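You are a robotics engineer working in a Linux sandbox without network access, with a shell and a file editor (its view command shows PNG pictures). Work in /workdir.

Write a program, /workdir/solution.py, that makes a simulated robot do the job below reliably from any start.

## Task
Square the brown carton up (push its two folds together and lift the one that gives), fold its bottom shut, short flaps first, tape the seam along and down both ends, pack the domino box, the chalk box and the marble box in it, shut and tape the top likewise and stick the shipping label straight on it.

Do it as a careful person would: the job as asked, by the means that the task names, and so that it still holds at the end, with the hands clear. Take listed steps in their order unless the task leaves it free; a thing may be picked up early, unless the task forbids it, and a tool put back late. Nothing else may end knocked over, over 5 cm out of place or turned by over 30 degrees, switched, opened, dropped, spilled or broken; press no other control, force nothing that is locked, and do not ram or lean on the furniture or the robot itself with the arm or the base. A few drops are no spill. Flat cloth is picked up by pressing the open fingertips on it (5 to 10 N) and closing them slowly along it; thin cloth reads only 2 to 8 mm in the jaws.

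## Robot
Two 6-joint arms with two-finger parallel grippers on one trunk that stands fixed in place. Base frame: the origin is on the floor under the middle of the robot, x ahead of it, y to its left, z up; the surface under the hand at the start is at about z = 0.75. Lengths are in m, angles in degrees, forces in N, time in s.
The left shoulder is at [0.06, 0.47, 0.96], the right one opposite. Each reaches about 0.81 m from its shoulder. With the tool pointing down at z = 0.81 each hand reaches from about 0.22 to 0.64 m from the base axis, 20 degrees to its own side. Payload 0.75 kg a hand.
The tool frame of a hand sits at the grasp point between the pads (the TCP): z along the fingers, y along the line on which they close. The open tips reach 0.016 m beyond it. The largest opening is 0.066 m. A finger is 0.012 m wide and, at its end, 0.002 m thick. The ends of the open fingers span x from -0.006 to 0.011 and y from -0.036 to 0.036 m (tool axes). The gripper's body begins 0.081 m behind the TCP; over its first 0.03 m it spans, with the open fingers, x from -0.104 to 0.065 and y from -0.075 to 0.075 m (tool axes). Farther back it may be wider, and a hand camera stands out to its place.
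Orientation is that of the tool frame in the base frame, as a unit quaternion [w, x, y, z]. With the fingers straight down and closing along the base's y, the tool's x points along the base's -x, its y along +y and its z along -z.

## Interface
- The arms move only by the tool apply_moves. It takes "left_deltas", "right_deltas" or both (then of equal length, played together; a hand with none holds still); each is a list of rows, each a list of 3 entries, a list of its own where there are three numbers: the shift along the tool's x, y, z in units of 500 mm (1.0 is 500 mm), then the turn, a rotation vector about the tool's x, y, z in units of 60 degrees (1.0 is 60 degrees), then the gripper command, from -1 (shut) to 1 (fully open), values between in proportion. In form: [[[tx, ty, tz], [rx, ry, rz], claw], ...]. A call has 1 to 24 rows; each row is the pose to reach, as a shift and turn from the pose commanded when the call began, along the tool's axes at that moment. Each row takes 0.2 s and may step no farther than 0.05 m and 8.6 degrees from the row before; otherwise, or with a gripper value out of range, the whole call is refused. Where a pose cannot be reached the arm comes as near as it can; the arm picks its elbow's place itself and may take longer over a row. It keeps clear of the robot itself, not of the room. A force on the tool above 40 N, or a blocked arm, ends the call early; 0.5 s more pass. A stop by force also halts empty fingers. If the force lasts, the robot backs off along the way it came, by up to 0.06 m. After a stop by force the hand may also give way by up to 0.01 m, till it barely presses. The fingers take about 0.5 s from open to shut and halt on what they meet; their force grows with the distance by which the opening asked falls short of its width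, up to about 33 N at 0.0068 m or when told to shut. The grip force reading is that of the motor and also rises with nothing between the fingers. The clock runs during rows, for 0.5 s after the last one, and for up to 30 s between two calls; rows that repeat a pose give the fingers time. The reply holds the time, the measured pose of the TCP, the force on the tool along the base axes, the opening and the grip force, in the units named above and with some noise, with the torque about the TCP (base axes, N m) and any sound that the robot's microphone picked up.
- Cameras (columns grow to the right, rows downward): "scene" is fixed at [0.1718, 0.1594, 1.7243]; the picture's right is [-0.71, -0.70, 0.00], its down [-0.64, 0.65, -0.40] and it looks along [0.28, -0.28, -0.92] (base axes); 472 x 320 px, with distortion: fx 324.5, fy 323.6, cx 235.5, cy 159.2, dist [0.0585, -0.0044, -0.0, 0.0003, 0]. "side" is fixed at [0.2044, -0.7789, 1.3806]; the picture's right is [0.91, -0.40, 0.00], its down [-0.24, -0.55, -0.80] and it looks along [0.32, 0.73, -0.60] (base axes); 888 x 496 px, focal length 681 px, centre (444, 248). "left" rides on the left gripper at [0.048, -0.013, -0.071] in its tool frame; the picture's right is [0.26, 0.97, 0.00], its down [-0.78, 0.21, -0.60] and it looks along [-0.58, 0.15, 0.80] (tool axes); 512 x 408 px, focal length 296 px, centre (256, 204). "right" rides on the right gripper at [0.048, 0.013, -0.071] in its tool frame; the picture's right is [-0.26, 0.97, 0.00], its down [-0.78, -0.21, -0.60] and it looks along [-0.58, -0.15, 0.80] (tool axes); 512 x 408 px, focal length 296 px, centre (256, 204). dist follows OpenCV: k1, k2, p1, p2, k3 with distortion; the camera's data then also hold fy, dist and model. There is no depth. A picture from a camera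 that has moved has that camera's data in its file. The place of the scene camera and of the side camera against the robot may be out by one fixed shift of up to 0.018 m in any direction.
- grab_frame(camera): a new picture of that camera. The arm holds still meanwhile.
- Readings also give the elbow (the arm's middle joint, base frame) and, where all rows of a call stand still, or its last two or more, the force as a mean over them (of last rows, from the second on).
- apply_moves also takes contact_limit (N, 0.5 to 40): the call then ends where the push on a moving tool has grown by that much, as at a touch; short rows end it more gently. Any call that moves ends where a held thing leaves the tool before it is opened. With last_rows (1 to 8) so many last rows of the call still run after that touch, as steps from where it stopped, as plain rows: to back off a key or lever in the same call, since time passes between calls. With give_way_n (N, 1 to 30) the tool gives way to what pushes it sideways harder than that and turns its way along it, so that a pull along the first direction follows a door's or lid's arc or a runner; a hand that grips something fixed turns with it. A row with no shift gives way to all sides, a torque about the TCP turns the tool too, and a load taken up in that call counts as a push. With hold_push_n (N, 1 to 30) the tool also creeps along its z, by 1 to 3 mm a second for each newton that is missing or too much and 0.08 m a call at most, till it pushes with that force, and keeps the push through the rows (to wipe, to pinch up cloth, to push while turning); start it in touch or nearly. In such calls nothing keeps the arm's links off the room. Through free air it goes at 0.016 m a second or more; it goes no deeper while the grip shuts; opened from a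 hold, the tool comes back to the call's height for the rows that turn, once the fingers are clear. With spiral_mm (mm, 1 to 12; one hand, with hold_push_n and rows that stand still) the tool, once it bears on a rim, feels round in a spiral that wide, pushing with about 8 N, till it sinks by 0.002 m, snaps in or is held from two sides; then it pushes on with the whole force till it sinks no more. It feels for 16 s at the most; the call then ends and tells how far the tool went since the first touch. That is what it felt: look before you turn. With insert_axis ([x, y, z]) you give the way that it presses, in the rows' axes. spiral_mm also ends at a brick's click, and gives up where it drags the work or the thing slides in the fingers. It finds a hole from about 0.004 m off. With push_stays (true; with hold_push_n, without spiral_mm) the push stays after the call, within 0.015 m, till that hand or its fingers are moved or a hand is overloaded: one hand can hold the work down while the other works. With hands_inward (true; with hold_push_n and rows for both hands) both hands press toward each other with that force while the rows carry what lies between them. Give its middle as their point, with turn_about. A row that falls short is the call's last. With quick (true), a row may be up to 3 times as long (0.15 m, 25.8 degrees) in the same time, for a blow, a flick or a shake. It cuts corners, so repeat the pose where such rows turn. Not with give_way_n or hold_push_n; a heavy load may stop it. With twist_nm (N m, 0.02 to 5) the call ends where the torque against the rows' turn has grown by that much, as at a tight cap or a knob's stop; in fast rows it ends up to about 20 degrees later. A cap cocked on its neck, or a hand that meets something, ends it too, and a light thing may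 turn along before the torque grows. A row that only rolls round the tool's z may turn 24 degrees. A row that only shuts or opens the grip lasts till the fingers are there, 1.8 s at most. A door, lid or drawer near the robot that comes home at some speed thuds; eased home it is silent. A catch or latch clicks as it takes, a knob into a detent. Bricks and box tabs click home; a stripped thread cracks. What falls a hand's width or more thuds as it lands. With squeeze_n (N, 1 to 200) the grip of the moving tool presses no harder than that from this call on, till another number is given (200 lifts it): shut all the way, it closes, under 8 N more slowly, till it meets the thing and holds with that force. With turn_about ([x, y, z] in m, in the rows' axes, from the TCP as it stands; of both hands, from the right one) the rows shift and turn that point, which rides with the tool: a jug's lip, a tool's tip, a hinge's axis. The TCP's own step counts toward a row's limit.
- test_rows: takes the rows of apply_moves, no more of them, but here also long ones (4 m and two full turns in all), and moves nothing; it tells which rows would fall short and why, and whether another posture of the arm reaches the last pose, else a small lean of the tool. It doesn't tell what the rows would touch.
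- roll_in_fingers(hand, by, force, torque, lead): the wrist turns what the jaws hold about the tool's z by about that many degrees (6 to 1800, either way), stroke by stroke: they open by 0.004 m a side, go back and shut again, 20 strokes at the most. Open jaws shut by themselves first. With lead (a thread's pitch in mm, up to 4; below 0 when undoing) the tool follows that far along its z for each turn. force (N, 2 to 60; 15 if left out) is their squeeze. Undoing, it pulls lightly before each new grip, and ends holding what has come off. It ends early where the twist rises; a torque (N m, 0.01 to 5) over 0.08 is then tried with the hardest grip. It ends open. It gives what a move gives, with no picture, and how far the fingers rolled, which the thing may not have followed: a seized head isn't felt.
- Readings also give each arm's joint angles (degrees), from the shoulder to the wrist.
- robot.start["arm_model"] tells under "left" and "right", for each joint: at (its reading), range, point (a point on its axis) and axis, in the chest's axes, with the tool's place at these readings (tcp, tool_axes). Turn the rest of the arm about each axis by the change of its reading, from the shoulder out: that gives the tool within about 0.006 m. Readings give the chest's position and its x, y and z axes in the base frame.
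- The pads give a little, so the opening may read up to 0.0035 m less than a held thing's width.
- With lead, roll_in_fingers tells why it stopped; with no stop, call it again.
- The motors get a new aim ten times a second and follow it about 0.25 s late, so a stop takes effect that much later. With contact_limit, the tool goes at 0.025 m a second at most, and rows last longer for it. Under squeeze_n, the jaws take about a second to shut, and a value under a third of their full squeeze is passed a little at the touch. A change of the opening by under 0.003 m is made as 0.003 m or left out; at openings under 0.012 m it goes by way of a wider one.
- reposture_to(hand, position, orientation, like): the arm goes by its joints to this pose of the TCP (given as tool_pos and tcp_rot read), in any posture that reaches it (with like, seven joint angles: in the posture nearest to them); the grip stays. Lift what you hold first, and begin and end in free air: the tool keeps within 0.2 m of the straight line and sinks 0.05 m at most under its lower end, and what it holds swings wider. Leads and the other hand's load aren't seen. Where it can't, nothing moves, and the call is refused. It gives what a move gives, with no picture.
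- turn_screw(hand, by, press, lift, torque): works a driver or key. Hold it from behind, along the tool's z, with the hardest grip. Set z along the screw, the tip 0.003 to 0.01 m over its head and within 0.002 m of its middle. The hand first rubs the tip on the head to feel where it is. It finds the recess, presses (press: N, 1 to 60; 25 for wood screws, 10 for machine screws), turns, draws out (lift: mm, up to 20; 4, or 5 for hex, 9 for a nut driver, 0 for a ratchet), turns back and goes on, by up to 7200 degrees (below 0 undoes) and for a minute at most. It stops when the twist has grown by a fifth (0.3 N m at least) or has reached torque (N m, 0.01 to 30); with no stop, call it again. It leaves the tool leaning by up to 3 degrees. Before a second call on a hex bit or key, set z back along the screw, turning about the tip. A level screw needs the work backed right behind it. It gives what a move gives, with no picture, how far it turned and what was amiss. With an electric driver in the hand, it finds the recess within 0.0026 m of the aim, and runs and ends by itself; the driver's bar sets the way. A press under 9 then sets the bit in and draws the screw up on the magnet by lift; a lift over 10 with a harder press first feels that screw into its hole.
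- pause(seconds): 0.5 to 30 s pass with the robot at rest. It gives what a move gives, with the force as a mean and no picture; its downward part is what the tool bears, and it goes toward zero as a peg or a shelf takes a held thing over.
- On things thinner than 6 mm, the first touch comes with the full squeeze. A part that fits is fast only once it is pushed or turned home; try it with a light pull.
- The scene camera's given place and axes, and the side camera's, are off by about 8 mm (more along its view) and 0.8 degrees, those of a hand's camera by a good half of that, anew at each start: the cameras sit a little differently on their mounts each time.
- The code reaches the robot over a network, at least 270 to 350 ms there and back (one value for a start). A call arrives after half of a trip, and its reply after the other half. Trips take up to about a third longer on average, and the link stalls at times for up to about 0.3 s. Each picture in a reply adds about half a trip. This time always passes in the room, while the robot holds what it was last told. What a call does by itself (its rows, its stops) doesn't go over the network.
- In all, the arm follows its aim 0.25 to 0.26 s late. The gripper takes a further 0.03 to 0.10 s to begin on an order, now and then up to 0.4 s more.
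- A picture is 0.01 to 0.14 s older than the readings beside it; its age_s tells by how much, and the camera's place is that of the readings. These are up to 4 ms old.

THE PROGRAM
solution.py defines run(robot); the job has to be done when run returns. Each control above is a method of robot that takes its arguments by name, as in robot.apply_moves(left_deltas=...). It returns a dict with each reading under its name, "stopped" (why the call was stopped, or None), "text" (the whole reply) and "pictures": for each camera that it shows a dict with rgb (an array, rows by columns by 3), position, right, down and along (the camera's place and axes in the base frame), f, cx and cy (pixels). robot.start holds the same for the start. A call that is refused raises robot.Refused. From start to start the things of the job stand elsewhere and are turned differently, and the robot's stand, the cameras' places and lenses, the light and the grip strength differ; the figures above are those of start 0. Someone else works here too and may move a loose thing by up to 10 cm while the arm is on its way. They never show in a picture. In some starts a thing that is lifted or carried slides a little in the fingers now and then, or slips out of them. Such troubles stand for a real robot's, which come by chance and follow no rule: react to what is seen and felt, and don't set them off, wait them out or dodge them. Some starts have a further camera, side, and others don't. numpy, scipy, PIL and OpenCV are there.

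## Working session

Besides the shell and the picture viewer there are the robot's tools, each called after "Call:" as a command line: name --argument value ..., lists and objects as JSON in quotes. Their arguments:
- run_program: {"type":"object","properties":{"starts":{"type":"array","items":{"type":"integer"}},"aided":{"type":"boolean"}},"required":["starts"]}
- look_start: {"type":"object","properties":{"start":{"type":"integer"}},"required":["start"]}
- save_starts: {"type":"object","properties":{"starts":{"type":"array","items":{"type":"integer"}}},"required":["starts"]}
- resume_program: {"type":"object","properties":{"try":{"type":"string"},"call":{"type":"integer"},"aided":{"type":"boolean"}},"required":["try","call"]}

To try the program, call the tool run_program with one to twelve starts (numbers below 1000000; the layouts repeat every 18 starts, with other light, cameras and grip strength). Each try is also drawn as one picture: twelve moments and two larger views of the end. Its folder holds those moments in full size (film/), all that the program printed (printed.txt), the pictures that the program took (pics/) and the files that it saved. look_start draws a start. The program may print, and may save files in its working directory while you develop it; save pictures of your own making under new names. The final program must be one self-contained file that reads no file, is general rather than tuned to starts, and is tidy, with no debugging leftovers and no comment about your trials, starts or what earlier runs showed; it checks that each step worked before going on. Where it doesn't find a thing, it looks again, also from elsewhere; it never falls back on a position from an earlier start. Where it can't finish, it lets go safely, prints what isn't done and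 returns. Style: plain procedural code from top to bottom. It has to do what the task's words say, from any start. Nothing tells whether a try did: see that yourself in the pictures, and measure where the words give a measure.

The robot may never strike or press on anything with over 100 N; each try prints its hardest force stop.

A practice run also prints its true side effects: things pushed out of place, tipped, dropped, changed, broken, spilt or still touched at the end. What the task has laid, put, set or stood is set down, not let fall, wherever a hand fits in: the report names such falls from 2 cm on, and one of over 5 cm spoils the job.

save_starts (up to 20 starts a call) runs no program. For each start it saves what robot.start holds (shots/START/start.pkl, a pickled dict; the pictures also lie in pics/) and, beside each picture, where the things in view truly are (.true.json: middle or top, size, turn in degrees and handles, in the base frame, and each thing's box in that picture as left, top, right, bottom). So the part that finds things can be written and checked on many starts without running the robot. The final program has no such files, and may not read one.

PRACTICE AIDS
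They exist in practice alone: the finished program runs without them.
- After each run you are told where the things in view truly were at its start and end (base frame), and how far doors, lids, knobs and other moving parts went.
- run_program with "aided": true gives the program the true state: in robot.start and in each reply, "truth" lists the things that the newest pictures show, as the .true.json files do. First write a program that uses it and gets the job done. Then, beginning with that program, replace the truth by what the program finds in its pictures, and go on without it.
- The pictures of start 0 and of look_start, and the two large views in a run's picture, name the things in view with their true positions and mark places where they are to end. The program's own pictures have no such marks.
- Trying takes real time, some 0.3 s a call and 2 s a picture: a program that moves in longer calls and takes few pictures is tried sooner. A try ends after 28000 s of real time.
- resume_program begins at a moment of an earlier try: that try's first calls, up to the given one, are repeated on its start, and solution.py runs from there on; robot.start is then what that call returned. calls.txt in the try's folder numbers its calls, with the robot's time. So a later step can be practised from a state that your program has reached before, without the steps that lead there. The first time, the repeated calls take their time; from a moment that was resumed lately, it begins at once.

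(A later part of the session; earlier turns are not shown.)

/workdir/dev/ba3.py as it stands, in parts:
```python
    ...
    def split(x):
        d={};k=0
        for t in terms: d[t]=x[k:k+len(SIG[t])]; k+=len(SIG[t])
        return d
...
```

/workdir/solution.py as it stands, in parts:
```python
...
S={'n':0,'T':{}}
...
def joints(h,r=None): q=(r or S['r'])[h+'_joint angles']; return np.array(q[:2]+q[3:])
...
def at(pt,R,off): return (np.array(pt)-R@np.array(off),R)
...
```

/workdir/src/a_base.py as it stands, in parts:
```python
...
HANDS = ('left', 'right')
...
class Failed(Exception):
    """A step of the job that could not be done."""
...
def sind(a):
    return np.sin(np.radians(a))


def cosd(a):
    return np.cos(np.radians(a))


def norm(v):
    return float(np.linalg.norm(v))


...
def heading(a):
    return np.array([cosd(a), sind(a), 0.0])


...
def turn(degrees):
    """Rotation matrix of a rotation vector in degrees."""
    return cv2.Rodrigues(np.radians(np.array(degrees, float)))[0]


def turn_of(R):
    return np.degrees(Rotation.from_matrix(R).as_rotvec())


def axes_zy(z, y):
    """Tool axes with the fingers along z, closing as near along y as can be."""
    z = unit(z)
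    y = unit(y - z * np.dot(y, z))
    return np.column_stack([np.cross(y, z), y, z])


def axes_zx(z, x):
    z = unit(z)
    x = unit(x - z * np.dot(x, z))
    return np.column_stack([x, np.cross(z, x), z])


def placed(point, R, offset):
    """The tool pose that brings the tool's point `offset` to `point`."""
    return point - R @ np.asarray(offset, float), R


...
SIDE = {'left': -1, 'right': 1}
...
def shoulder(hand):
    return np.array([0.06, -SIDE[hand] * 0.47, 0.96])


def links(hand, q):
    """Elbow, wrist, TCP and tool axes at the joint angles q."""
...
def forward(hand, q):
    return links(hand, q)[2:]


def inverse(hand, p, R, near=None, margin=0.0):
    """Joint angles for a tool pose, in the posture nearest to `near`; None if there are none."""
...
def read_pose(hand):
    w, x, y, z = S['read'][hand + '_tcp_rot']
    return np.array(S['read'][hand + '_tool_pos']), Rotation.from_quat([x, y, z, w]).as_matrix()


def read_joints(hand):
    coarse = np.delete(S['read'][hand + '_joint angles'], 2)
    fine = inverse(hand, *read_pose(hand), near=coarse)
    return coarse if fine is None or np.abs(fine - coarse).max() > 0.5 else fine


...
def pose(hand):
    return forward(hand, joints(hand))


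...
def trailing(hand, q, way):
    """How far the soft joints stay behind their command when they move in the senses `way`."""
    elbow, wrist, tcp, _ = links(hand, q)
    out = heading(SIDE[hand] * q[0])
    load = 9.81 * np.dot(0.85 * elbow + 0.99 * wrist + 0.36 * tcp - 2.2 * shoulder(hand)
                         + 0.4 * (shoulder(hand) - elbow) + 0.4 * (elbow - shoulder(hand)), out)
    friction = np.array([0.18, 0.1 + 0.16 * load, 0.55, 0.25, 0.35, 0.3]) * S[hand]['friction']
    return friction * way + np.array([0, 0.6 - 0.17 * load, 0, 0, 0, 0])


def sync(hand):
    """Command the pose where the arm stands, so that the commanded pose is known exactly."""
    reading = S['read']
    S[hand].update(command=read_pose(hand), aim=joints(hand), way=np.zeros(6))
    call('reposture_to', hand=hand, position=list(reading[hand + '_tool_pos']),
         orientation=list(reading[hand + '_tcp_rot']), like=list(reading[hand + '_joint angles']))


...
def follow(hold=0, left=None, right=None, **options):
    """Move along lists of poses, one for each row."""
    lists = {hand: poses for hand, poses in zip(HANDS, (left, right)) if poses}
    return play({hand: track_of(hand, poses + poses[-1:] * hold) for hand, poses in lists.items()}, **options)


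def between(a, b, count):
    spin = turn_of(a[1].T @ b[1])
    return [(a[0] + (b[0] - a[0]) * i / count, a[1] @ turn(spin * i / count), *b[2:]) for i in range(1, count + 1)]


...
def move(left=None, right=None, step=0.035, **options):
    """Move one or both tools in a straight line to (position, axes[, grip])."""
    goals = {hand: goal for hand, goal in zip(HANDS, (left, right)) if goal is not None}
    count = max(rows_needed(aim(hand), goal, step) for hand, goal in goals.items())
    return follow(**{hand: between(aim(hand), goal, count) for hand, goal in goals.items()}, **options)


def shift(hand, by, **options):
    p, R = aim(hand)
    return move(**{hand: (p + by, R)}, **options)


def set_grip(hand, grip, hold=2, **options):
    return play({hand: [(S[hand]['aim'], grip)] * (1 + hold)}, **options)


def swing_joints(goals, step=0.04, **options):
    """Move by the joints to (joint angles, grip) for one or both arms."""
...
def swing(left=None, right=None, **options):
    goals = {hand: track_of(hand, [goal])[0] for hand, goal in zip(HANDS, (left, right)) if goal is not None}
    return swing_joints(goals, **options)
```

```bash
cd /workdir; python - <<'E'
s=open('src/a_base.py').read()
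s=s.replace("""2.2 * shoulder(hand)
                         + 0.4 * (shoulder(hand) - elbow) + 0.4 * (elbow - shoulder(hand)), out)""","2.2 * shoulder(hand), out)")
open('src/a_base.py','w').write(s)
E
cat > dev/design.py <<'E'
exec(open('/workdir/src/a_base.py').read())
np.set_printoptions(precision=3,suppress=True,linewidth=150)
MOUNT={h:(np.array([0.048,SIDE[h]*0.013,-0.071]),Rotation.from_matrix(np.array([[-0.26*SIDE[h],0.97,0],[-0.78,-0.21*SIDE[h],-0.6],[-0.58,-0.15*SIDE[h],0.8]]).T).as_matrix()) for h in HANDS}
rng=np.random.default_rng(1)
def cam(h,q,x):
    p,R=forward(h,q+x[:6]); return p+R@(MOUNT[h][0]+x[6:9]/1000),R@MOUNT[h][1]@turn(x[9:12])
def jac(h,q):
    p0,R0=cam(h,q,np.zeros(12)); J=np.zeros((6,31)); o=0 if h=='left' else 12
    for k in range(12):
        p,R=cam(h,q,np.eye(12)[k]*1e-3); J[:,o+k]=np.r_[(p-p0)*1000,turn_of(R@R0.T)]/1e-3
    d=p0-[0.4,0,0.75]; J[:3,24:27]=np.eye(3); J[:3,27]=np.cross(Z,d)*17.45; J[5,27]=1; J[:3,28]=d
    for k in(0,1): J[:3,29+k]=np.cross(np.eye(3)[k],d)*17.45; J[3+k,29+k]=1
    return J/np.array([.7]*3+[.12]*3)[:,None]
cand={h:[] for h in HANDS}
for h in HANDS:
    s=-SIDE[h]
    while len(cand[h])<400:
        eye=np.array([rng.uniform(0.18,0.46),s*rng.uniform(0.1,0.42)-0.03,rng.uniform(1.0,1.15)])
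        tg=np.array([rng.uniform(0.38,0.55),s*rng.uniform(-0.05,0.3)-0.05,0.75]); az=rng.uniform(-100,100)
        if norm(tg-eye)>0.42: continue
        Rc=axes_zy(tg-eye,heading(az))@turn([-8,0,0]); R=Rc@MOUNT[h][1].T; p=eye-R@MOUNT[h][0]; q=inverse(h,p,R,margin=8)
        if q is None or not(25<q[4] and abs(q[3])<100 and abs(q[5])<120 and q[2]<135): continue
        w=links(h,q)[1]
        if p[2]>0.94 and s*p[1]>0.12 and p[0]<0.45 and s*w[1]>0.14 and w[2]>1.0 and 0.15<w[0]<0.48: cand[h].append((q,jac(h,q),tg,p))
work=[]
for h in HANDS:
    while len(work)<(40 if h=='left' else 80):
        p=np.array([rng.uniform(0.28,0.55),rng.uniform(-0.2,0.1),rng.uniform(0.77,0.95)]); R=turn(rng.normal(0,30,3))@np.diag([-1.,1,-1]); q=inverse(h,p,R)
        if q is None: continue
        J=np.zeros((3,31)); o=0 if h=='left' else 12
        for k in range(6): J[:,o+k]=(forward(h,q+np.eye(6)[k]*1e-3)[0]-p)*1e6
        d=p-[0.4,0,0.75]; J[:,24:27]=np.eye(3); J[:,27]=np.cross(Z,d)*17.45; J[:,28]=d; work.append(J)
W=np.vstack(work); W=W.T@W/80
prior=np.diag(1/np.array([2,1,1,4,2,4,5,5,5,.5,.5,.5]*2+[50,50,50,5,50,.15,.15])**2)
N=9; sel={h:list(range(N)) for h in HANDS}
def info(): return prior+sum(cand[h][i][1].T@cand[h][i][1] for h in HANDS for i in sel[h])
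print(np.sqrt(np.trace(np.linalg.solve(info(),W))))
for it in range(3):
    for k in range(N):
        for h in HANDS:
            J=cand[h][sel[h][k]][1]; A=info()-J.T@J
            sc=[np.trace(np.linalg.solve(A+c[1].T@c[1],W))+(9 if any(np.abs(c[0]-cand[h][i][0]).max()<22 for j,i in enumerate(sel[h]) if j!=k) else 0) for c in cand[h]]; sel[h][k]=int(np.argmin(sc))
    print(np.sqrt(min(sc)))
import itertools
for h in HANDS:
    Q=[cand[h][i] for i in sel[h]]; D=np.array([[np.abs(a[0]-b[0]).max() for a in Q] for b in Q]); q0=np.array([45,15,80,0,88,45]); d0=[np.abs(a[0]-q0).max() for a in Q]
    best=min(itertools.permutations(range(N)),key=lambda o:d0[o[0]]+sum(D[a,b] for a,b in zip(o,o[1:])))
    for i in best: print(h,np.round(Q[i][0]).astype(int).tolist(),Q[i][2],Q[i][3])
E
time python dev/design.py
```

```text
1.1540579744478443
0.7193940849613748
0.7180868428753509
0.7168252237494719
left [67, 0, 110, -21, 75, 52] [0.465 0.23  0.75 ] [0.251 0.196 0.972]
left [67, -5, 112, -21, 53, 111] [0.481 0.181 0.75 ] [0.265 0.13  0.998]
left [38, 30, 58, 7, 93, 89] [0.465 0.23  0.75 ] [0.438 0.144 1.   ]
left [0, 19, 117, 78, 80, 24] [0.427 0.059 0.75 ] [0.417 0.28  0.953]
left [33, 6, 128, 97, 45, 23] [ 0.388 -0.048  0.75 ] [0.337 0.121 0.963]
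left [-9, 8, 131, 79, 69, -12] [0.538 0.168 0.75 ] [0.402 0.337 0.942]
left [38, 29, 65, 18, 89, -50] [ 0.382 -0.061  0.75 ] [0.404 0.121 0.982]
left [18, 15, 82, 14, 88, -94] [0.381 0.086 0.75 ] [0.441 0.293 1.005]
left [72, 0, 109, -34, 90, -26] [0.39  0.225 0.75 ] [0.256 0.231 1.008]
right [39, 21, 68, 5, 102, 79] [ 0.403 -0.317  0.75 ] [ 0.38  -0.189  1.027]
right [56, 8, 102, -24, 70, 96] [ 0.524 -0.35   0.75 ] [ 0.339 -0.192  0.958]
right [53, -16, 121, 26, 43, 61] [ 0.383 -0.026  0.75 ] [ 0.235 -0.134  1.029]
right [72, 6, 117, -42, 93, 9] [ 0.501 -0.339  0.75 ] [ 0.267 -0.268  0.969]
right [71, 8, 119, -56, 70, -5] [ 0.515 -0.158  0.75 ] [ 0.317 -0.205  0.944]
right [24, 19, 83, 14, 80, -82] [ 0.42  -0.081  0.75 ] [ 0.446 -0.25   0.962]
right [37, 34, 45, 3, 115, -58] [ 0.38  -0.071  0.75 ] [ 0.424 -0.184  1.042]
right [-2, 26, 107, 72, 85, -4] [ 0.493 -0.037  0.75 ] [ 0.438 -0.291  0.945]
right [-19, -6, 133, 56, 65, 3] [ 0.483 -0.343  0.75 ] [ 0.368 -0.42   0.954]
real	0m3.448s
user	0m3.578s
sys	0m0.040s
```

```bash
cd /workdir; cat > src/b_calib.py <<'E'


# ---------------------------------------------------------------- cameras and their calibration

SURVEY = {
    'left': [[67, 0, 110, -21, 75, 52], [67, -5, 112, -21, 53, 111], [38, 30, 58, 7, 93, 89],
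             [0, 19, 117, 78, 80, 24], [33, 6, 128, 97, 45, 23], [-9, 8, 131, 79, 69, -12],
             [38, 29, 65, 18, 89, -50], [18, 15, 82, 14, 88, -94], [72, 0, 109, -34, 90, -26]],
    'right': [[39, 21, 68, 5, 102, 79], [56, 8, 102, -24, 70, 96], [53, -16, 121, 26, 43, 61],
              [72, 6, 117, -42, 93, 9], [71, 8, 119, -56, 70, -5], [24, 19, 83, 14, 80, -82],
              [37, 34, 45, 3, 115, -58], [-2, 26, 107, 72, 85, -4], [-19, -6, 133, 56, 65, 3]]}


def begin(robot):
    S.update(robot=robot, read=robot.start, table=0.75)
    for hand in HANDS:
        p, R = read_pose(hand)
        shot = robot.start['pictures'][hand]
        Rc = Rotation.from_matrix(np.column_stack([shot['right'], shot['down'], shot['along']])).as_matrix()
        S[hand] = dict(offset=np.zeros(6), trim=np.zeros(6), friction=np.ones(6), grip=1.0,
                       mount=(R.T @ (shot['position'] - p), R.T @ Rc))
    for hand in HANDS:
        sync(hand)


def camera_pose(hand, q, mount):
    p, R = forward(hand, q)
    return p + R @ mount[0], R @ mount[1]


def picture(hand):
    """A picture from a hand, with its camera's calibrated place."""
    shot = call('grab_frame', camera=hand)['pictures'][hand]
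    p, R = camera_pose(hand, joints(hand), S[hand]['mount'])
    return dict(rgb=np.asarray(shot['rgb'], np.uint8), p=p, R=R, f=shot['f'], c=np.array([shot['cx'], shot['cy']]) - 0.5,
                hand=hand, q=read_joints(hand), tool=pose(hand), gap=gap(hand))


def project(shot, points):
    local = (np.asarray(points, float) - shot['p']) @ shot['R']
    return shot['c'] + shot['f'] * local[..., :2] / np.maximum(local[..., 2:], 1e-3)


def rays(shot, pixels):
    flat = (np.asarray(pixels, float) - shot['c']) / shot['f']
    return np.concatenate([flat, np.ones(flat.shape[:-1] + (1,))], -1) @ shot['R'].T


def on_level(shot, pixels, z):
    d = rays(shot, pixels)
    return shot['p'] + d * ((z - shot['p'][2]) / np.minimum(d[..., 2], -1e-3))[..., None]


def feature_tracks(shots):
    """Spots of texture seen in three or more pictures: picture index, spot index, pixel, first guess of the spots."""
    sift = cv2.SIFT_create(2500, contrastThreshold=0.01)
    found = []
    for shot in shots:
        keys, words = sift.detectAndCompute(cv2.cvtColor(shot['rgb'], cv2.COLOR_RGB2GRAY), None)
        pixels = np.array([key.pt for key in keys]) - 0.25
        spots = on_level(shot, pixels, 0.76)
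        keep = (spots[:, 0] > 0.15) & (spots[:, 0] < 1.0) & (np.abs(spots[:, 1]) < 0.7)
        found.append((pixels[keep], words[keep], spots[keep]))
    group = {}
    for i, (pa, wa, sa) in enumerate(found):
        for j, (pb, wb, sb) in enumerate(found[:i]):
            pairs = np.array([(m[0].queryIdx, m[0].trainIdx) for m in cv2.BFMatcher().knnMatch(wa, wb, k=2)
                              if len(m) == 2 and m[0].distance < 0.78 * m[1].distance], int).reshape(-1, 2)
            a, b = pairs.T
            pairs = pairs[(np.linalg.norm(sa[a] - sb[b], axis=1) < 0.13) & (np.linalg.norm(pa[a] - pb[b], axis=1) > 4)]
            if len(pairs) < 12:
                continue
            _, good = cv2.findEssentialMat((pa[pairs[:, 0]] - shots[i]['c']) / shots[i]['f'],
                                           (pb[pairs[:, 1]] - shots[j]['c']) / shots[j]['f'],
                                           np.eye(3), cv2.RANSAC, 0.999, 1 / shots[i]['f'])
            if good is not None and (good > 0).sum() >= 12:
                for a, b in pairs[good.ravel() > 0]:
                    joined = group.get((i, a), {(i, a)}) | group.get((j, b), {(j, b)})
                    group.update({member: joined for member in joined})
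    tracks = sorted({tuple(sorted(t)) for t in group.values() if len(t) >= 3 and len({i for i, _ in t}) == len(t)})
    if len(tracks) < 60:
        raise Failed('too little texture on the table to calibrate the arms')
    return (np.array([i for t in tracks for i, _ in t]), np.array([n for n, t in enumerate(tracks) for _ in t]),
            np.array([found[i][0][k] for t in tracks for i, k in t]),
            np.array([np.median([found[i][2][k] for i, k in t], axis=0) for t in tracks]))


def corrected(hand, x):
    """Joint offsets and camera mount of one hand out of the vector of both hands' corrections."""
    x = x[:12] if hand == 'left' else x[12:]
    return x[:6], (S[hand]['mount'][0] + x[6:9] / 1000, S[hand]['mount'][1] @ turn(x[9:]))


def adjust(shots, tracks):
    """Bundle adjustment of the joint offsets, the camera mounts and the spots."""
    view, spot, pixels, first = tracks
    spread = np.array([2, 1, 1, 4, 2, 4, 5, 5, 5, 0.5, 0.5, 0.5] * 2)
    centre, focal = np.array([s['c'] for s in shots])[view], np.array([s['f'] for s in shots])[view, None]

    def misses(x, spots):
        fixes = {hand: corrected(hand, x) for hand in HANDS}
        places = [camera_pose(s['hand'], s['q'] + fixes[s['hand']][0], fixes[s['hand']][1]) for s in shots]
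        local = np.einsum('nij,ni->nj', np.array([R for _, R in places])[view],
                          spots[spot] - np.array([p for p, _ in places])[view])
        return centre + focal * local[:, :2] / local[:, 2:] - pixels

    x, spots = np.zeros(24), first.copy()
    for k in range(24):
        r = misses(x, spots)
        weight = 2 / np.sqrt(1 + (r ** 2).sum(1) / max(0.7, 30 * 0.75 ** k) ** 2)[:, None, None]
        Jx = np.stack([(misses(x + d, spots) - r) / 1e-4 for d in np.eye(24) * 1e-4], -1) * weight
        Js = np.stack([(misses(x, spots + d) - r) / 1e-6 for d in np.eye(3) * 1e-6], -1) * weight
        hold = 1 / (0.03 if k < 6 else 0.2) ** 2
        D, B, g = np.tile(np.eye(3) * hold, (len(spots), 1, 1)), np.zeros((len(spots), 3, 24)), (spots - first) * hold
        np.add.at(D, spot, np.einsum('nki,nkj->nij', Js, Js))
        np.add.at(B, spot, np.einsum('nki,nkj->nij', Js, Jx))
        np.add.at(g, spot, np.einsum('nki,nk->ni', Js, r * weight[..., 0]))
        D = np.linalg.inv(D)
        A = np.einsum('nki,nkj->ij', Jx, Jx) + np.diag(spread ** -2) - np.einsum('nki,nkj->ij', B, D @ B)
        step = -np.linalg.solve(A, np.einsum('nki,nk->i', Jx, r * weight[..., 0]) + x / spread ** 2
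                                - np.einsum('nki,nk->i', D @ B, g))
        x = x + step
        spots = spots - np.einsum('nij,nj->ni', D, g + B @ step)
    error = np.linalg.norm(misses(x, spots), axis=1)
    sure = (np.bincount(spot, error) / np.bincount(spot) < 0.8) & (np.sqrt(D[:, 2, 2]) < 0.002)
    return x, spots[sure], float(np.median(error))


def calibrate():
    """Look at the table from many sides and work out the true joint angles and camera places."""
    shots, lags = [], {hand: [] for hand in HANDS}
    for k in range(len(SURVEY['left'])):
        swing_joints({hand: (np.array(SURVEY[hand][k], float), 1.0) for hand in HANDS})
        call('pause', seconds=0.5)
        for hand in HANDS:
            arm = S[hand]
            lags[hand].append((trailing(hand, arm['aim'], arm['way']) - trailing(hand, arm['aim'], 0 * arm['way']),
                               arm['aim'] - joints(hand)))
            shots.append(picture(hand))
    x, spots, error = adjust(shots, feature_tracks(shots))
    for hand in HANDS:
        arm = S[hand]
        given, short = np.moveaxis(np.array(lags[hand]), 1, 0)
        arm['friction'] = 1 + (given * short).sum(0) / ((given ** 2).sum(0) + 0.2)
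        arm['offset'], arm['mount'] = corrected(hand, x)
        arm['aim'] = arm['aim'] + arm['offset']
    for shot in shots:
        q = shot['q'] + S[shot['hand']]['offset']
        shot['p'], shot['R'] = camera_pose(shot['hand'], q, S[shot['hand']]['mount'])
        shot['tool'] = forward(shot['hand'], q)
    S.update(survey=shots, spots=spots, error=error, lags=lags, x=x)
E
cat > dev/dbg.py <<'E'


# ---- dev only
import pickle, os, time
np.set_printoptions(precision=4, suppress=True, linewidth=170)
DBG={'n':0,'T':{},'quiet':False}
START=int(os.getcwd().split('start')[-1]) if 'start' in os.getcwd() else -1
_call=call; _picture=picture
def call(name,**kw):
    r=_call(name,**kw); DBG['n']+=1
    if r.get('truth'):
        DBG['now']={t['name']:t for t in r['truth']}; DBG['T'].update(DBG['now'])
    if 'time' in r:
        extra=[l for l in r['text'].split('\n') if not l.startswith(('time','left_','right_','chest','left joints','right joints'))]
        if extra and not DBG['quiet']: print('   >>',DBG['n'],[e[:150] for e in extra])
    return r
def picture(hand):
    s=_picture(hand); pickle.dump(dict(s,n=DBG['n'],truth=DBG.get('now')),open('shot_%03d.pkl'%DBG['n'],'wb')); return s
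def mark(name):
    print('MARK',name,'call',DBG['n']); pickle.dump(({k:v for k,v in S.items() if k!='robot'},DBG),open(f'state_{name}.pkl','wb'))
def resume(robot,run,name):
    a,b=pickle.load(open(f'/workdir/runs/{run}/state_{name}.pkl','rb')); S.update(a); DBG.update(b); S['robot']=robot
def truth_start(robot):
    DBG['now']={t['name']:t for t in robot.start.get('truth') or []}; DBG['T'].update(DBG['now'])
def show(tag='',hands='lr'):
    for h in HANDS:
        if h[0] in hands:
            p,R=pose(h); a=aim(h)
            print(DBG['n'],tag,h[0],np.round(p*1000).astype(int),'err',np.round((p-a[0])*1000,1),np.round(turn_of(R@a[1].T),1),'F',S['read'][h+'_wrist_force'],'gap',gap(h),S['read']['stopped'] or '')
def carton(tag=''):
    T=DBG['now']; s=' '.join(''.join(w[:2] for w in n.split()[2:])+'=%.0f'%t['now'] for n,t in sorted(T.items()) if 'now' in t)
    c=T.get('brown carton'); print('    carton',tag,(c['centre'],c['yaw'],c['tilt']) if c else None,s)
def side(): call('grab_frame',camera='side' if 'side' in DBG.get('cams',['side']) else 'scene')
E
cat > dev/e7.py <<'E'
def run(robot):
    truth_start(robot); DBG['cams']=list(robot.start['pictures']); t=time.time()
    begin(robot); show('sync'); calibrate(); mark('cal')
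    print(time.time()-t,S['error'],len(S['spots']),S['x'].round(2))
    print(np.histogram(S['spots'][:,2],np.arange(0.74,0.772,0.001))[0])
    for h in HANDS: print(S[h]['friction'].round(2),np.array(S['lags'][h])[:,1].mean(0).round(2),np.array(S['lags'][h])[:,1].std(0).round(2))
E
cat > dev/mk.sh <<'E'
#!/bin/bash
# mk.sh experiment.py : solution.py = src (without z_) + dbg + experiment
cd /workdir; cat $(ls src/[a-y]*.py) dev/dbg.py dev/$1 > solution.py; python -m py_compile solution.py
E
chmod +x dev/mk.sh; dev/mk.sh e7.py
```

```text
(no output)
```

Call:
run_program --starts '[1,7,0]' --aided true

```text
start 1: the program ran to its end; ended at 53 s after 38 calls; force stops 0; side effects: none; picture: runs/009_start1/film.png
truly, at the start (base frame, m): domino box middle [0.273, 0.247, 0.773], turned -98.0 degrees; brown carton inside top [0.317, -0.008, 0.828], turned -90.0 degrees; chalk box middle [0.361, 0.214, 0.77], turned -91.0 degrees; marble box middle [0.375, 0.323, 0.778], turned -87.0 degrees; shipping label middle [0.487, 0.228, 0.831], turned -95.0 degrees; brown carton left wall middle [0.362, 0.027, 0.758], turned to 2.0 degrees (shut 90.0, open 0.0); brown carton front bottom flap middle [0.273, -0.009, 0.752], turned to 0.0 degrees (shut 90.0, open 0.0); brown carton left bottom flap middle [0.277, 0.027, 0.758], turned to 0.0 degrees (shut 90.0, open 0.0); brown carton back wall middle [0.363, -0.158, 0.761], turned to 178.0 degrees (shut 90.0, open 0.0); brown carton front top flap middle [0.451, -0.008, 0.752], turned to 0.0 degrees (shut 90.0, open 0.0); brown carton left top flap middle [0.447, 0.028, 0.758], turned to 0.0 degrees (shut 90.0, open 0.0); brown carton back bottom flap middle [0.274, -0.158, 0.761], turned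 to 0.0 degrees (shut 90.0, open 0.0); brown carton back top flap middle [0.452, -0.157, 0.761], turned to 0.0 degrees (shut 90.0, open 0.0); black packing board middle [0.391, 0.272, 0.753], turned -95.0 degrees; brown carton right wall middle [0.363, -0.193, 0.754], turned to 2.0 degrees (shut 90.0, open 0.0); brown carton right bottom flap middle [0.278, -0.194, 0.754], turned to -0.0 degrees (shut 90.0, open 0.0)
truly, at the end (base frame, m): brown carton middle [0.362, -0.008, 0.752], turned -90.0 degrees; domino box middle [0.273, 0.247, 0.773], turned -98.0 degrees; brown carton inside top [0.317, -0.008, 0.828], turned -90.0 degrees; chalk box middle [0.361, 0.214, 0.77], turned -91.0 degrees; marble box middle [0.375, 0.323, 0.778], turned -87.0 degrees; shipping label middle [0.487, 0.228, 0.831], turned -95.0 degrees; red tape gun middle [0.358, -0.389, 0.785], turned 10.0 degrees; green side board middle [0.359, -0.403, 0.753], turned -90.0 degrees; brown carton right wall middle [0.363, -0.193, 0.754], turned to 2.0 degrees (shut 90.0, open 0.0); black packing board middle [0.391, 0.272, 0.753], turned -95.0 degrees; brown carton right bottom flap middle [0.278, -0.194, 0.754], turned to -0.0 degrees (shut 90.0, open 0.0); brown carton right top flap middle [0.448, -0.193, 0.754], turned to -0.0 degrees (shut 90.0, open 0.0); brown carton back wall middle [0.363, -0.158, 0.761], turned to 178.0 degrees (shut 90.0, open 0.0); brown carton left bottom flap middle [0.277, 0.027, 0.758], turned to 0.0 degrees (shut 90.0, open 0.0); brown carton back bottom flap middle [0.274, -0.158, 0.761], turned to 0.0 degrees (shut 90.0, open 0.0); brown carton back top flap middle [0.452, -0.157, 0.761], turned to 0.0 degrees (shut 90.0, open 0.0)
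truly, parts that move: brown carton left wall turns from 90 (shut) to 0 (open) degrees: 2 at the start, 2 to 2 on the way, 2 at the end; brown carton front bottom flap turns from 90 (shut) to 0 (open) degrees: 0 at the start, 0 to 0 on the way, 0 at the end; brown carton left bottom flap turns from 90 (shut) to 0 (open) degrees: 0 at the start, 0 to 0 on the way, 0 at the end; brown carton back wall turns from 90 (shut) to 0 (open) degrees: 178 at the start, 178 to 178 on the way, 178 at the end; brown carton front top flap turns from 90 (shut) to 0 (open) degrees: 0 at the start, 0 to 0 on the way, 0 at the end; brown carton left top flap turns from 90 (shut) to 0 (open) degrees: 0 at the start, 0 to 0 on the way, 0 at the end; brown carton back bottom flap turns from 90 (shut) to 0 (open) degrees: 0 at the start, 0 to 0 on the way, 0 at the end; brown carton back top flap turns from 90 (shut) to 0 (open) degrees: 0 at the start, 0 to 0 on the way, 0 at the end
2 sync l [388 358 990] err [-0.1  0.  -0.8] [ 0.1  0.1 -0. ] F [-0.2, 0.4, 1.9] gap 0.0659 
2 sync r [350 -45 962] err [-0.6 -0.2 -3.4] [-0.3  0.2  0. ] F [-1.6, -3.2, 1.6] gap 0.0659 
MARK cal call 38
51.52405905723572 0.2655052917280405 110 [ 0.57  0.54 -0.41  0.41 -0.98 -0.91  3.29  0.73 -0.77  0.39  0.07  0.06  1.03  0.98 -0.38 -4.47  0.56  2.99  3.01 -0.18  0.41  0.3  -0.05  0.03]
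[0 0 0 0 0 0 2 8 1 0 0 0 1 1 0 1 2 7 3 4 2 1 0 0 0 0 0 0 0 0 0 0]
[0.76 0.94 0.34 0.65 0.83 0.51] [ 0.01 -0.61 -0.57 -0.02  0.13  0.09] [0.1  0.15 0.19 0.32 0.12 0.34]
[1.   1.03 0.62 1.21 0.66 0.85] [ 0.01 -0.69 -0.55  0.07  0.19 -0.1 ] [0.12 0.25 0.31 0.25 0.23 0.24]

start 7: the program ran to its end; ended at 56 s after 38 calls; force stops 0; side effects: none; picture: runs/009_start7/film.png
truly, at the start (base frame, m): brown carton middle [0.47, -0.075, 0.752], turned -90.0 degrees; domino box middle [0.349, 0.155, 0.773], turned -93.0 degrees; brown carton inside top [0.425, -0.075, 0.828], turned -90.0 degrees; chalk box middle [0.439, 0.13, 0.77], turned -86.0 degrees; marble box middle [0.444, 0.24, 0.778], turned -82.0 degrees; shipping label middle [0.564, 0.155, 0.831], turned -90.0 degrees; brown carton left bottom flap middle [0.385, -0.04, 0.758], turned to 0.0 degrees (shut 90.0, open 0.0); brown carton front bottom flap middle [0.381, -0.075, 0.752], turned to 0.0 degrees (shut 90.0, open 0.0); black packing board middle [0.464, 0.19, 0.753], turned -90.0 degrees; brown carton left wall middle [0.47, -0.04, 0.758], turned to 2.0 degrees (shut 90.0, open 0.0); brown carton back bottom flap middle [0.381, -0.225, 0.761], turned to 0.0 degrees (shut 90.0, open 0.0); label feeder middle [0.59, 0.155, 0.793], turned -90.0 degrees; brown carton back wall middle [0.47, -0.225, 0.761], turned to 178.0 degrees (shut 90.0, open 0.0); brown carton left top flap middle [0.555, -0.04, 0.758], turned to 0.0 degrees (shut 90.0, open 0.0); brown carton front top flap middle [0.559, -0.075, 0.752], turned to 0.0 degrees (shut 90.0, open 0.0); brown carton back top flap middle [0.559, -0.225, 0.761], turned to 0.0 degrees (shut 90.0, open 0.0)
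truly, at the end (base frame, m): brown carton middle [0.47, -0.075, 0.752], turned -90.0 degrees; domino box middle [0.349, 0.155, 0.773], turned -93.0 degrees; brown carton inside top [0.425, -0.075, 0.828], turned -90.0 degrees; chalk box middle [0.439, 0.13, 0.77], turned -86.0 degrees; marble box middle [0.444, 0.24, 0.778], turned -82.0 degrees; shipping label middle [0.564, 0.155, 0.831], turned -90.0 degrees; red tape gun middle [0.463, -0.476, 0.785], turned 10.0 degrees; green side board middle [0.464, -0.49, 0.753], turned -90.0 degrees; brown carton right bottom flap middle [0.385, -0.26, 0.754], turned to -0.0 degrees (shut 90.0, open 0.0); brown carton back bottom flap middle [0.381, -0.225, 0.761], turned to 0.0 degrees (shut 90.0, open 0.0); brown carton right wall middle [0.47, -0.26, 0.754], turned to 2.0 degrees (shut 90.0, open 0.0); brown carton back wall middle [0.47, -0.225, 0.761], turned to 178.0 degrees (shut 90.0, open 0.0); brown carton right top flap middle [0.555, -0.26, 0.754], turned to -0.0 degrees (shut 90.0, open 0.0); black packing board middle [0.464, 0.19, 0.753], turned -90.0 degrees; brown carton back top flap middle [0.559, -0.225, 0.761], turned to 0.0 degrees (shut 90.0, open 0.0); brown carton left bottom flap middle [0.385, -0.04, 0.758], turned to 0.0 degrees (shut 90.0, open 0.0)
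truly, parts that move: brown carton left bottom flap turns from 90 (shut) to 0 (open) degrees: 0 at the start, 0 to 0 on the way, 0 at the end; brown carton front bottom flap turns from 90 (shut) to 0 (open) degrees: 0 at the start, 0 to 0 on the way, 0 at the end; brown carton left wall turns from 90 (shut) to 0 (open) degrees: 2 at the start, 2 to 2 on the way, 2 at the end; brown carton back bottom flap turns from 90 (shut) to 0 (open) degrees: 0 at the start, 0 to 0 on the way, 0 at the end; brown carton back wall turns from 90 (shut) to 0 (open) degrees: 178 at the start, 178 to 178 on the way, 178 at the end; brown carton left top flap turns from 90 (shut) to 0 (open) degrees: 0 at the start, 0 to 0 on the way, 0 at the end; brown carton front top flap turns from 90 (shut) to 0 (open) degrees: 0 at the start, 0 to 0 on the way, 0 at the end; brown carton back top flap turns from 90 (shut) to 0 (open) degrees: 0 at the start, 0 to 0 on the way, 0 at the end
2 sync l [379 177 987] err [-0.2  0.2 -2.9] [0.3 0.5 0. ] F [-2.8, 2.1, -0.2] gap 0.066 
2 sync r [343 -86 984] err [-0.4  0.  -2.1] [-0.2  0.2 -0. ] F [0.9, 0.2, 2.8] gap 0.066 
MARK cal call 38
61.09559607505798 0.27177421981425454 145 [ 0.34 -0.19  0.01 -1.25  0.23 -2.3  -3.74 -2.66  7.99  0.06  0.14  0.19  1.78 -0.04  0.02 -3.83 -1.55 -2.66  2.69  3.5  -3.63 -0.12  0.12  0.01]
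[0 0 0 0 0 0 0 0 1 0 0 1 1 0 0 1 1 0 0 0 1 0 1 5 1 5 0 0 0 0 0 1]
[1.03 1.09 0.61 0.84 0.78 1.01] [ 0.03 -0.73 -0.43  0.06  0.13  0.04] [0.13 0.13 0.12 0.24 0.23 0.22]
[0.84 0.93 0.7  1.03 0.61 0.43] [ 0.   -0.65 -0.39  0.04  0.13  0.07] [0.11 0.15 0.24 0.2  0.23 0.26]

start 0: the program ran to its end; ended at 56 s after 38 calls; force stops 0; side effects: none; picture: runs/009_start0/film.png
truly, at the start (base frame, m): brown carton middle [0.44, -0.107, 0.752], turned -120.0 degrees; domino box middle [0.322, 0.154, 0.773], turned -97.0 degrees; brown carton inside top [0.402, -0.085, 0.828], turned -120.0 degrees; chalk box middle [0.41, 0.123, 0.77], turned -90.0 degrees; marble box middle [0.423, 0.232, 0.778], turned -86.0 degrees; shipping label middle [0.537, 0.139, 0.831], turned -94.0 degrees; black packing board middle [0.439, 0.181, 0.753], turned -94.0 degrees; brown carton front bottom flap middle [0.363, -0.063, 0.752], turned to 0.0 degrees (shut 90.0, open 0.0); label feeder middle [0.563, 0.137, 0.793], turned -94.0 degrees; brown carton left bottom flap middle [0.384, -0.035, 0.758], turned to 0.0 degrees (shut 90.0, open 0.0); brown carton back bottom flap middle [0.289, -0.193, 0.761], turned to 0.0 degrees (shut 90.0, open 0.0); brown carton left wall middle [0.458, -0.077, 0.758], turned to 2.0 degrees (shut 90.0, open 0.0); brown carton back wall middle [0.366, -0.237, 0.761], turned to 178.0 degrees (shut 90.0, open 0.0); brown carton right bottom flap middle [0.275, -0.226, 0.754], turned to -0.0 degrees (shut 90.0, open 0.0); brown carton right wall middle [0.348, -0.268, 0.754], turned to 2.0 degrees (shut 90.0, open 0.0); brown carton left top flap middle [0.531, -0.119, 0.758], turned to 0.0 degrees (shut 90.0, open 0.0)
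truly, at the end (base frame, m): brown carton middle [0.44, -0.107, 0.752], turned -120.0 degrees; domino box middle [0.322, 0.154, 0.773], turned -97.0 degrees; brown carton inside top [0.402, -0.085, 0.828], turned -120.0 degrees; chalk box middle [0.41, 0.123, 0.77], turned -90.0 degrees; marble box middle [0.423, 0.232, 0.778], turned -86.0 degrees; shipping label middle [0.537, 0.139, 0.831], turned -94.0 degrees; red tape gun middle [0.413, -0.526, 0.785], turned 10.0 degrees; brown carton right top flap middle [0.422, -0.31, 0.754], turned to -0.0 degrees (shut 90.0, open 0.0); brown carton right wall middle [0.348, -0.268, 0.754], turned to 2.0 degrees (shut 90.0, open 0.0); brown carton back top flap middle [0.443, -0.282, 0.761], turned to 0.0 degrees (shut 90.0, open 0.0); green side board middle [0.414, -0.54, 0.753], turned -90.0 degrees; brown carton back wall middle [0.366, -0.237, 0.761], turned to 178.0 degrees (shut 90.0, open 0.0); brown carton right bottom flap middle [0.275, -0.226, 0.754], turned to -0.0 degrees (shut 90.0, open 0.0); brown carton back bottom flap middle [0.289, -0.193, 0.761], turned to 0.0 degrees (shut 90.0, open 0.0); black packing board middle [0.439, 0.181, 0.753], turned -94.0 degrees; brown carton front top flap middle [0.517, -0.151, 0.752], turned to 0.0 degrees (shut 90.0, open 0.0)
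truly, parts that move: brown carton front bottom flap turns from 90 (shut) to 0 (open) degrees: 0 at the start, 0 to 0 on the way, 0 at the end; brown carton left bottom flap turns from 90 (shut) to 0 (open) degrees: 0 at the start, 0 to 0 on the way, 0 at the end; brown carton back bottom flap turns from 90 (shut) to 0 (open) degrees: 0 at the start, 0 to 0 on the way, 0 at the end; brown carton left wall turns from 90 (shut) to 0 (open) degrees: 2 at the start, 2 to 2 on the way, 2 at the end; brown carton back wall turns from 90 (shut) to 0 (open) degrees: 178 at the start, 178 to 178 on the way, 178 at the end; brown carton right bottom flap turns from 90 (shut) to 0 (open) degrees: -0 at the start, -0 to -0 on the way, -0 at the end; brown carton right wall turns from 90 (shut) to 0 (open) degrees: 2 at the start, 2 to 2 on the way, 2 at the end; brown carton left top flap turns from 90 (shut) to 0 (open) degrees: 0 at the start, 0 to 0 on the way, 0 at the end
2 sync l [370 195 995] err [-0.2  0.5 -1.8] [0.1 0.2 0. ] F [-0.2, 0.4, 2.1] gap 0.066 
2 sync r [ 336 -111 1039] err [ 0.2  0.3 -2.2] [-0.1  0.1 -0. ] F [-1.2, -1.4, 0.0] gap 0.066 
MARK cal call 38
58.00941705703735 0.27201280608622147 129 [-0.49  0.1  -0.61  4.14 -0.37  1.73  2.51  0.21  2.37  0.01 -0.22 -0.2   1.55  0.15  0.32 -7.05  1.63 -3.01 -7.49 -4.24  6.68  0.32  0.06  0.01]
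[0 1 0 0 1 1 1 1 0 2 2 1 0 1 0 0 1 0 0 0 1 1 2 1 0 0 4 0 0 0 0 0]
[1.2  1.05 0.44 0.8  1.02 0.82] [ 0.05 -0.57 -0.62  0.11  0.1   0.1 ] [0.21 0.26 0.25 0.18 0.22 0.28]
[0.77 0.85 0.56 0.96 0.88 0.96] [-0.03 -0.72 -0.45  0.08  0.02 -0.11] [0.12 0.13 0.26 0.23 0.27 0.21]
```

```bash
cd /workdir; python - <<'E'
s=open('src/a_base.py').read()
s=s.replace("[0.18, 0.1 + 0.16 * load, 0.55, 0.25, 0.35, 0.3]","[0.17, 0.1 + 0.16 * load, 0.32, 0.23, 0.29, 0.23]")
s=s.replace("np.array([0, 0.6 - 0.17 * load, 0, 0, 0, 0])","np.array([0, -0.06 - 0.17 * load, -0.5, 0.05, 0.12, 0])")
open('src/a_base.py','w').write(s)
s=open('src/b_calib.py').read()
s=s.replace("""        arm['friction'] = 1 + (given * short).sum(0) / ((given ** 2).sum(0) + 0.2)""","""        arm['friction'] = 1 + (given * short).sum(0) / ((given ** 2).sum(0) + 0.4)""")
open('src/b_calib.py','w').write(s)
s=open('dev/dbg.py').read()
s+='''def fixcal():
    for h in HANDS: S[h]['friction']=np.ones(6)
def look_pose(hand,eye,target,down):
    Rc=axes_zy(np.array(target)-np.array(eye),np.array(down,float))@turn([-10,0,0]); R=Rc@S[hand]['mount'][1].T
    return np.array(eye)-R@S[hand]['mount'][0],R
DOWN=np.diag([-1.,1,-1])
def A(*v): return np.array(v,float)
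'''
open('dev/dbg.py','w').write(s)
E
cat > dev/e8.py <<'E'
def gun():
    g=DBG['now'].get('red tape gun')
    if not g: print('   no gun'); return
    p,R=pose('right'); c=R.T@(g['centre']-p); hd=R.T@(g['handles'][0]-p); d=c-hd
    print('    gun',g['centre'],g['tilt'],'in tool',np.round(c*1000),np.round(hd*1000),'pivot %.0f inplane %.0f'%(np.degrees(np.arctan2(d[2],-d[0])),np.degrees(np.arcsin(d[1]/norm(d)))-10.3),'grip',S['read']['right_grasp_force'],[n for n in DBG['now'] if 'tape' in n and 'gun' not in n])
GA=-0.048
ROLLER=A(-(0.1415-GA),-0.0335,-0.004)
def gunR(n,t):
    a=-Z*cosd(n)+t*sind(n); b=-Z*sind(n)-t*cosd(n); return np.column_stack([-a,b,np.cross(-a,b)])
def run(robot):
    resume(robot,'009_start7','cal'); fixcal()
    G=A(0.463,-0.476,0.785); a=heading(10); b=np.cross(Z,a)
    P=G+a*GA-b*0.017-Z*0.004; R=axes_zx(-Z,-a)
    swing(right=(P+Z*0.12,R),left=look_pose('left',(0.47,0.0,0.92),(0.47,-0.3,0.8),Z)); move(right=(P+Z*0.04,R),step=0.02); show('over','r')
    move(right=(P,R),step=0.015); show('at','r')
    set_grip('right',-1,hold=4); show('grip','r'); gun(); mark('grip')
    R1=gunR(-55,-X); N=ROLLER+A(0,0,0.029); N0=P+R@N; path=[]
    for _,Rk in between((P,R),(P,R1),18):
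        path.append(placed(N0+Z*0.012*np.sqrt(1-Rk[2,2]**2),Rk,N))
    for k in range(3):
        follow(right=path[6*k:6*k+6]); show(k,'r'); gun()
    shift('right',Z*0.06); show('up','r'); gun(); picture('right'); mark('up')
    R=gunR(-35,-X); Q=A(0.55,-0.22,0.761+0.012)
    move(right=placed(Q+Z*0.03,R,ROLLER),left=look_pose('left',(0.52,-0.06,0.86),(0.5,-0.22,0.8),Z)); show('over'); gun(); picture('left'); side(); mark('over')
E
dev/mk.sh e8.py; python -c "
import pickle
for k in range(18): print(k,list(pickle.load(open(f'/workdir/shots/{k}/start.pkl','rb'))['pictures']))" | grep -v side
```

```text
(no output)
```

Call:
resume_program --try "009_start7" --call 38 --aided true

```text
start 7: the program crashed; ended at 74 s after 9 calls; force stops 0; side effects: parcel gun is still touched; picture: runs/010_start7/film.png
truly, at the start (base frame, m): brown carton middle [0.47, -0.075, 0.752], turned -90.0 degrees; domino box middle [0.349, 0.155, 0.773], turned -93.0 degrees; brown carton inside top [0.425, -0.075, 0.828], turned -90.0 degrees; chalk box middle [0.439, 0.13, 0.77], turned -86.0 degrees; marble box middle [0.444, 0.24, 0.778], turned -82.0 degrees; shipping label middle [0.564, 0.155, 0.831], turned -90.0 degrees; brown carton left bottom flap middle [0.385, -0.04, 0.758], turned to 0.0 degrees (shut 90.0, open 0.0); brown carton front bottom flap middle [0.381, -0.075, 0.752], turned to 0.0 degrees (shut 90.0, open 0.0); black packing board middle [0.464, 0.19, 0.753], turned -90.0 degrees; brown carton left wall middle [0.47, -0.04, 0.758], turned to 2.0 degrees (shut 90.0, open 0.0); brown carton back bottom flap middle [0.381, -0.225, 0.761], turned to 0.0 degrees (shut 90.0, open 0.0); label feeder middle [0.59, 0.155, 0.793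], turned -90.0 degrees; brown carton back wall middle [0.47, -0.225, 0.761], turned to 178.0 degrees (shut 90.0, open 0.0); brown carton left top flap middle [0.555, -0.04, 0.758], turned to 0.0 degrees (shut 90.0, open 0.0); brown carton front top flap middle [0.559, -0.075, 0.752], turned to 0.0 degrees (shut 90.0, open 0.0); brown carton back top flap middle [0.559, -0.225, 0.761], turned to 0.0 degrees (shut 90.0, open 0.0)
truly, at the end (base frame, m): brown carton middle [0.47, -0.075, 0.752], turned -90.0 degrees; domino box middle [0.349, 0.155, 0.773], turned -93.0 degrees; brown carton inside top [0.425, -0.075, 0.828], turned -90.0 degrees; chalk box middle [0.439, 0.13, 0.77], turned -86.0 degrees; marble box middle [0.444, 0.24, 0.778], turned -82.0 degrees; shipping label middle [0.564, 0.155, 0.831], turned -90.0 degrees; red tape gun middle [0.521, -0.532, 0.944], turned 0.0 degrees; brown carton left wall middle [0.47, -0.04, 0.758], turned to 2.0 degrees (shut 90.0, open 0.0); brown carton left top flap middle [0.555, -0.04, 0.758], turned to 0.0 degrees (shut 90.0, open 0.0); brown carton front top flap middle [0.559, -0.075, 0.752], turned to 0.0 degrees (shut 90.0, open 0.0); brown carton left bottom flap middle [0.385, -0.04, 0.758], turned to 0.0 degrees (shut 90.0, open 0.0); brown carton front bottom flap middle [0.381, -0.075, 0.752], turned to 0.0 degrees (shut 90.0, open 0.0); brown carton back wall middle [0.47, -0.225, 0.761], turned to 178.0 degrees (shut 90.0, open 0.0); green side board middle [0.464, -0.49, 0.753], turned -90.0 degrees; brown carton back top flap middle [0.559, -0.225, 0.761], turned to 0.0 degrees (shut 90.0, open 0.0); brown carton back bottom flap middle [0.381, -0.225, 0.761], turned to 0.0 degrees (shut 90.0,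 open 0.0)
truly, parts that move: brown carton left bottom flap turns from 90 (shut) to 0 (open) degrees: 0 at the start, 0 to 0 on the way, 0 at the end; brown carton front bottom flap turns from 90 (shut) to 0 (open) degrees: 0 at the start, 0 to 0 on the way, 0 at the end; brown carton left wall turns from 90 (shut) to 0 (open) degrees: 2 at the start, 2 to 2 on the way, 2 at the end; brown carton back bottom flap turns from 90 (shut) to 0 (open) degrees: 0 at the start, 0 to 0 on the way, 0 at the end; brown carton back wall turns from 90 (shut) to 0 (open) degrees: 178 at the start, 178 to 178 on the way, 178 at the end; brown carton left top flap turns from 90 (shut) to 0 (open) degrees: 0 at the start, 0 to 0 on the way, 0 at the end; brown carton front top flap turns from 90 (shut) to 0 (open) degrees: 0 at the start, 0 to 0 on the way, 0 at the end; brown carton back top flap turns from 90 (shut) to 0 (open) degrees: 0 at the start, 0 to 0 on the way, 0 at the end
40 over r [ 421 -501  822] err [2.  0.6 0.6] [ 0.  -0.5  0.6] F [0.9, -1.0, 3.4] gap 0.066 
41 at r [ 421 -500  782] err [2.5 0.7 0.9] [-0.1 -0.   0.4] F [1.6, -1.5, 3.0] gap 0.066 
42 grip r [ 421 -501  781] err [ 2.3  0.4 -0.2] [-0.1 -0.1  0.3] F [2.4, -1.1, 6.1] gap 0.0218 
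    gun [0.463, -0.476, 0.785] 0 in tool [-46.  17.  -4.] [48.  0. -4.] pivot 0 inplane -0 grip 23.1 []
MARK grip call 42
43 0 r [ 429 -486  828] err [-1.5 -0.1 -2.3] [-0.2  0.2  0.3] F [-7.0, 3.0, -0.8] gap 0.0218 
    gun [0.476, -0.473, 0.831] 30 in tool [-46.  16.  -4.] [47. -1. -4.] pivot 0 inplane -0 grip 23.0 []
44 1 r [ 449 -496  872] err [-1.8 -0.8 -4. ] [-0.6  0.5 -0. ] F [-7.5, 3.8, -0.7] gap 0.0218 
    gun [0.498, -0.494, 0.868] 60 in tool [-46.  15.  -4.] [47. -2. -4.] pivot 0 inplane -0 grip 22.3 []
45 2 r [ 475 -527  903] err [ 0.2 -0.9 -1.5] [-0.4 -0.9  0.2] F [-6.9, 5.8, 1.1] gap 0.0218 
    gun [0.522, -0.532, 0.889] 89 in tool [-46.  15.  -5.] [47. -2. -5.] pivot -0 inplane 0 grip 22.8 []
46 up r [ 475 -528  960] err [ 0.2 -1.5 -4.2] [-0.7  1.3  0.1] F [7.4, -5.5, -8.0] gap 0.0218 
    gun [0.521, -0.532, 0.944] 89 in tool [-46.  14.  -4.] [47. -2. -5.] pivot 0 inplane -0 grip 23.2 []
MARK up call 47
Traceback (most recent call last):
  File "solution.py", line 492, in run
    move(right=placed(Q+Z*0.03,R,ROLLER),left=look_pose('left',(0.52,-0.06,0.86),(0.5,-0.22,0.8),Z)); show('over'); gun(); picture('left'); side(); mark('over')
    ~~~~^^^^^^^^^^^^^^^^^^^^^^^^^^^^^^^^^^^^^^^^^^^^^^^^^^^^^^^^^^^^^^^^^^^^^^^^^^^^^^^^^^^^^^^^^^^^
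  File "solution.py", line 252, in move
    return follow(**{hand: between(aim(hand), goal, count) for hand, goal in goals.items()}, **options)
  File "solution.py", line 236, in follow
    return play({hand: track_of(hand, poses + poses[-1:] * hold) for hand, poses in lists.items()}, **options)
                       ~~~~~~~~^^^^^^^^^^^^^^^^^^^^^^^^^^^^^^^^^
  File "solution.py", line 227, in track_of
    raise Failed(f'the {hand} hand cannot reach {np.round(target[0], 3)}')
<run_path>.Failed: the left hand cannot reach [ 0.482 -0.09   0.891]
```

```bash
cd /workdir; python - <<'E'
s=open('dev/e8.py').read()
s=s[:s.index('def run')]+'''def run(robot):
    resume(robot,'010_start7','up')
    R=gunR(-35,-X); Q=A(0.55,-0.22,0.761+0.012)
    L=axes_zx(-Z-Y*0.9,Y); H=A(0.45,-0.07,0.761)
    swing(left=placed(H+Z*0.04,L,(0,0,TIP))); move(left=placed(H-Z*0.002,L,(0,0,TIP)),step=0.015)
    move(right=placed(Q+Z*0.03,R,ROLLER)); show('over'); gun(); picture('left'); mark('over')
    move(right=placed(Q-Z*0.004,R,ROLLER),step=0.01); show('press'); gun(); picture('left'); mark('press')
    shift('right',-X*0.05,step=0.01); show('pull'); gun(); picture('left')
    shift('right',-X*0.08,step=0.01); show('pull'); gun(); picture('left'); picture('right'); side(); mark('pulled'); carton()
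'''
open('dev/e8.py','w').write(s)
E
dev/mk.sh e8.py
```

```text
(no output)
```

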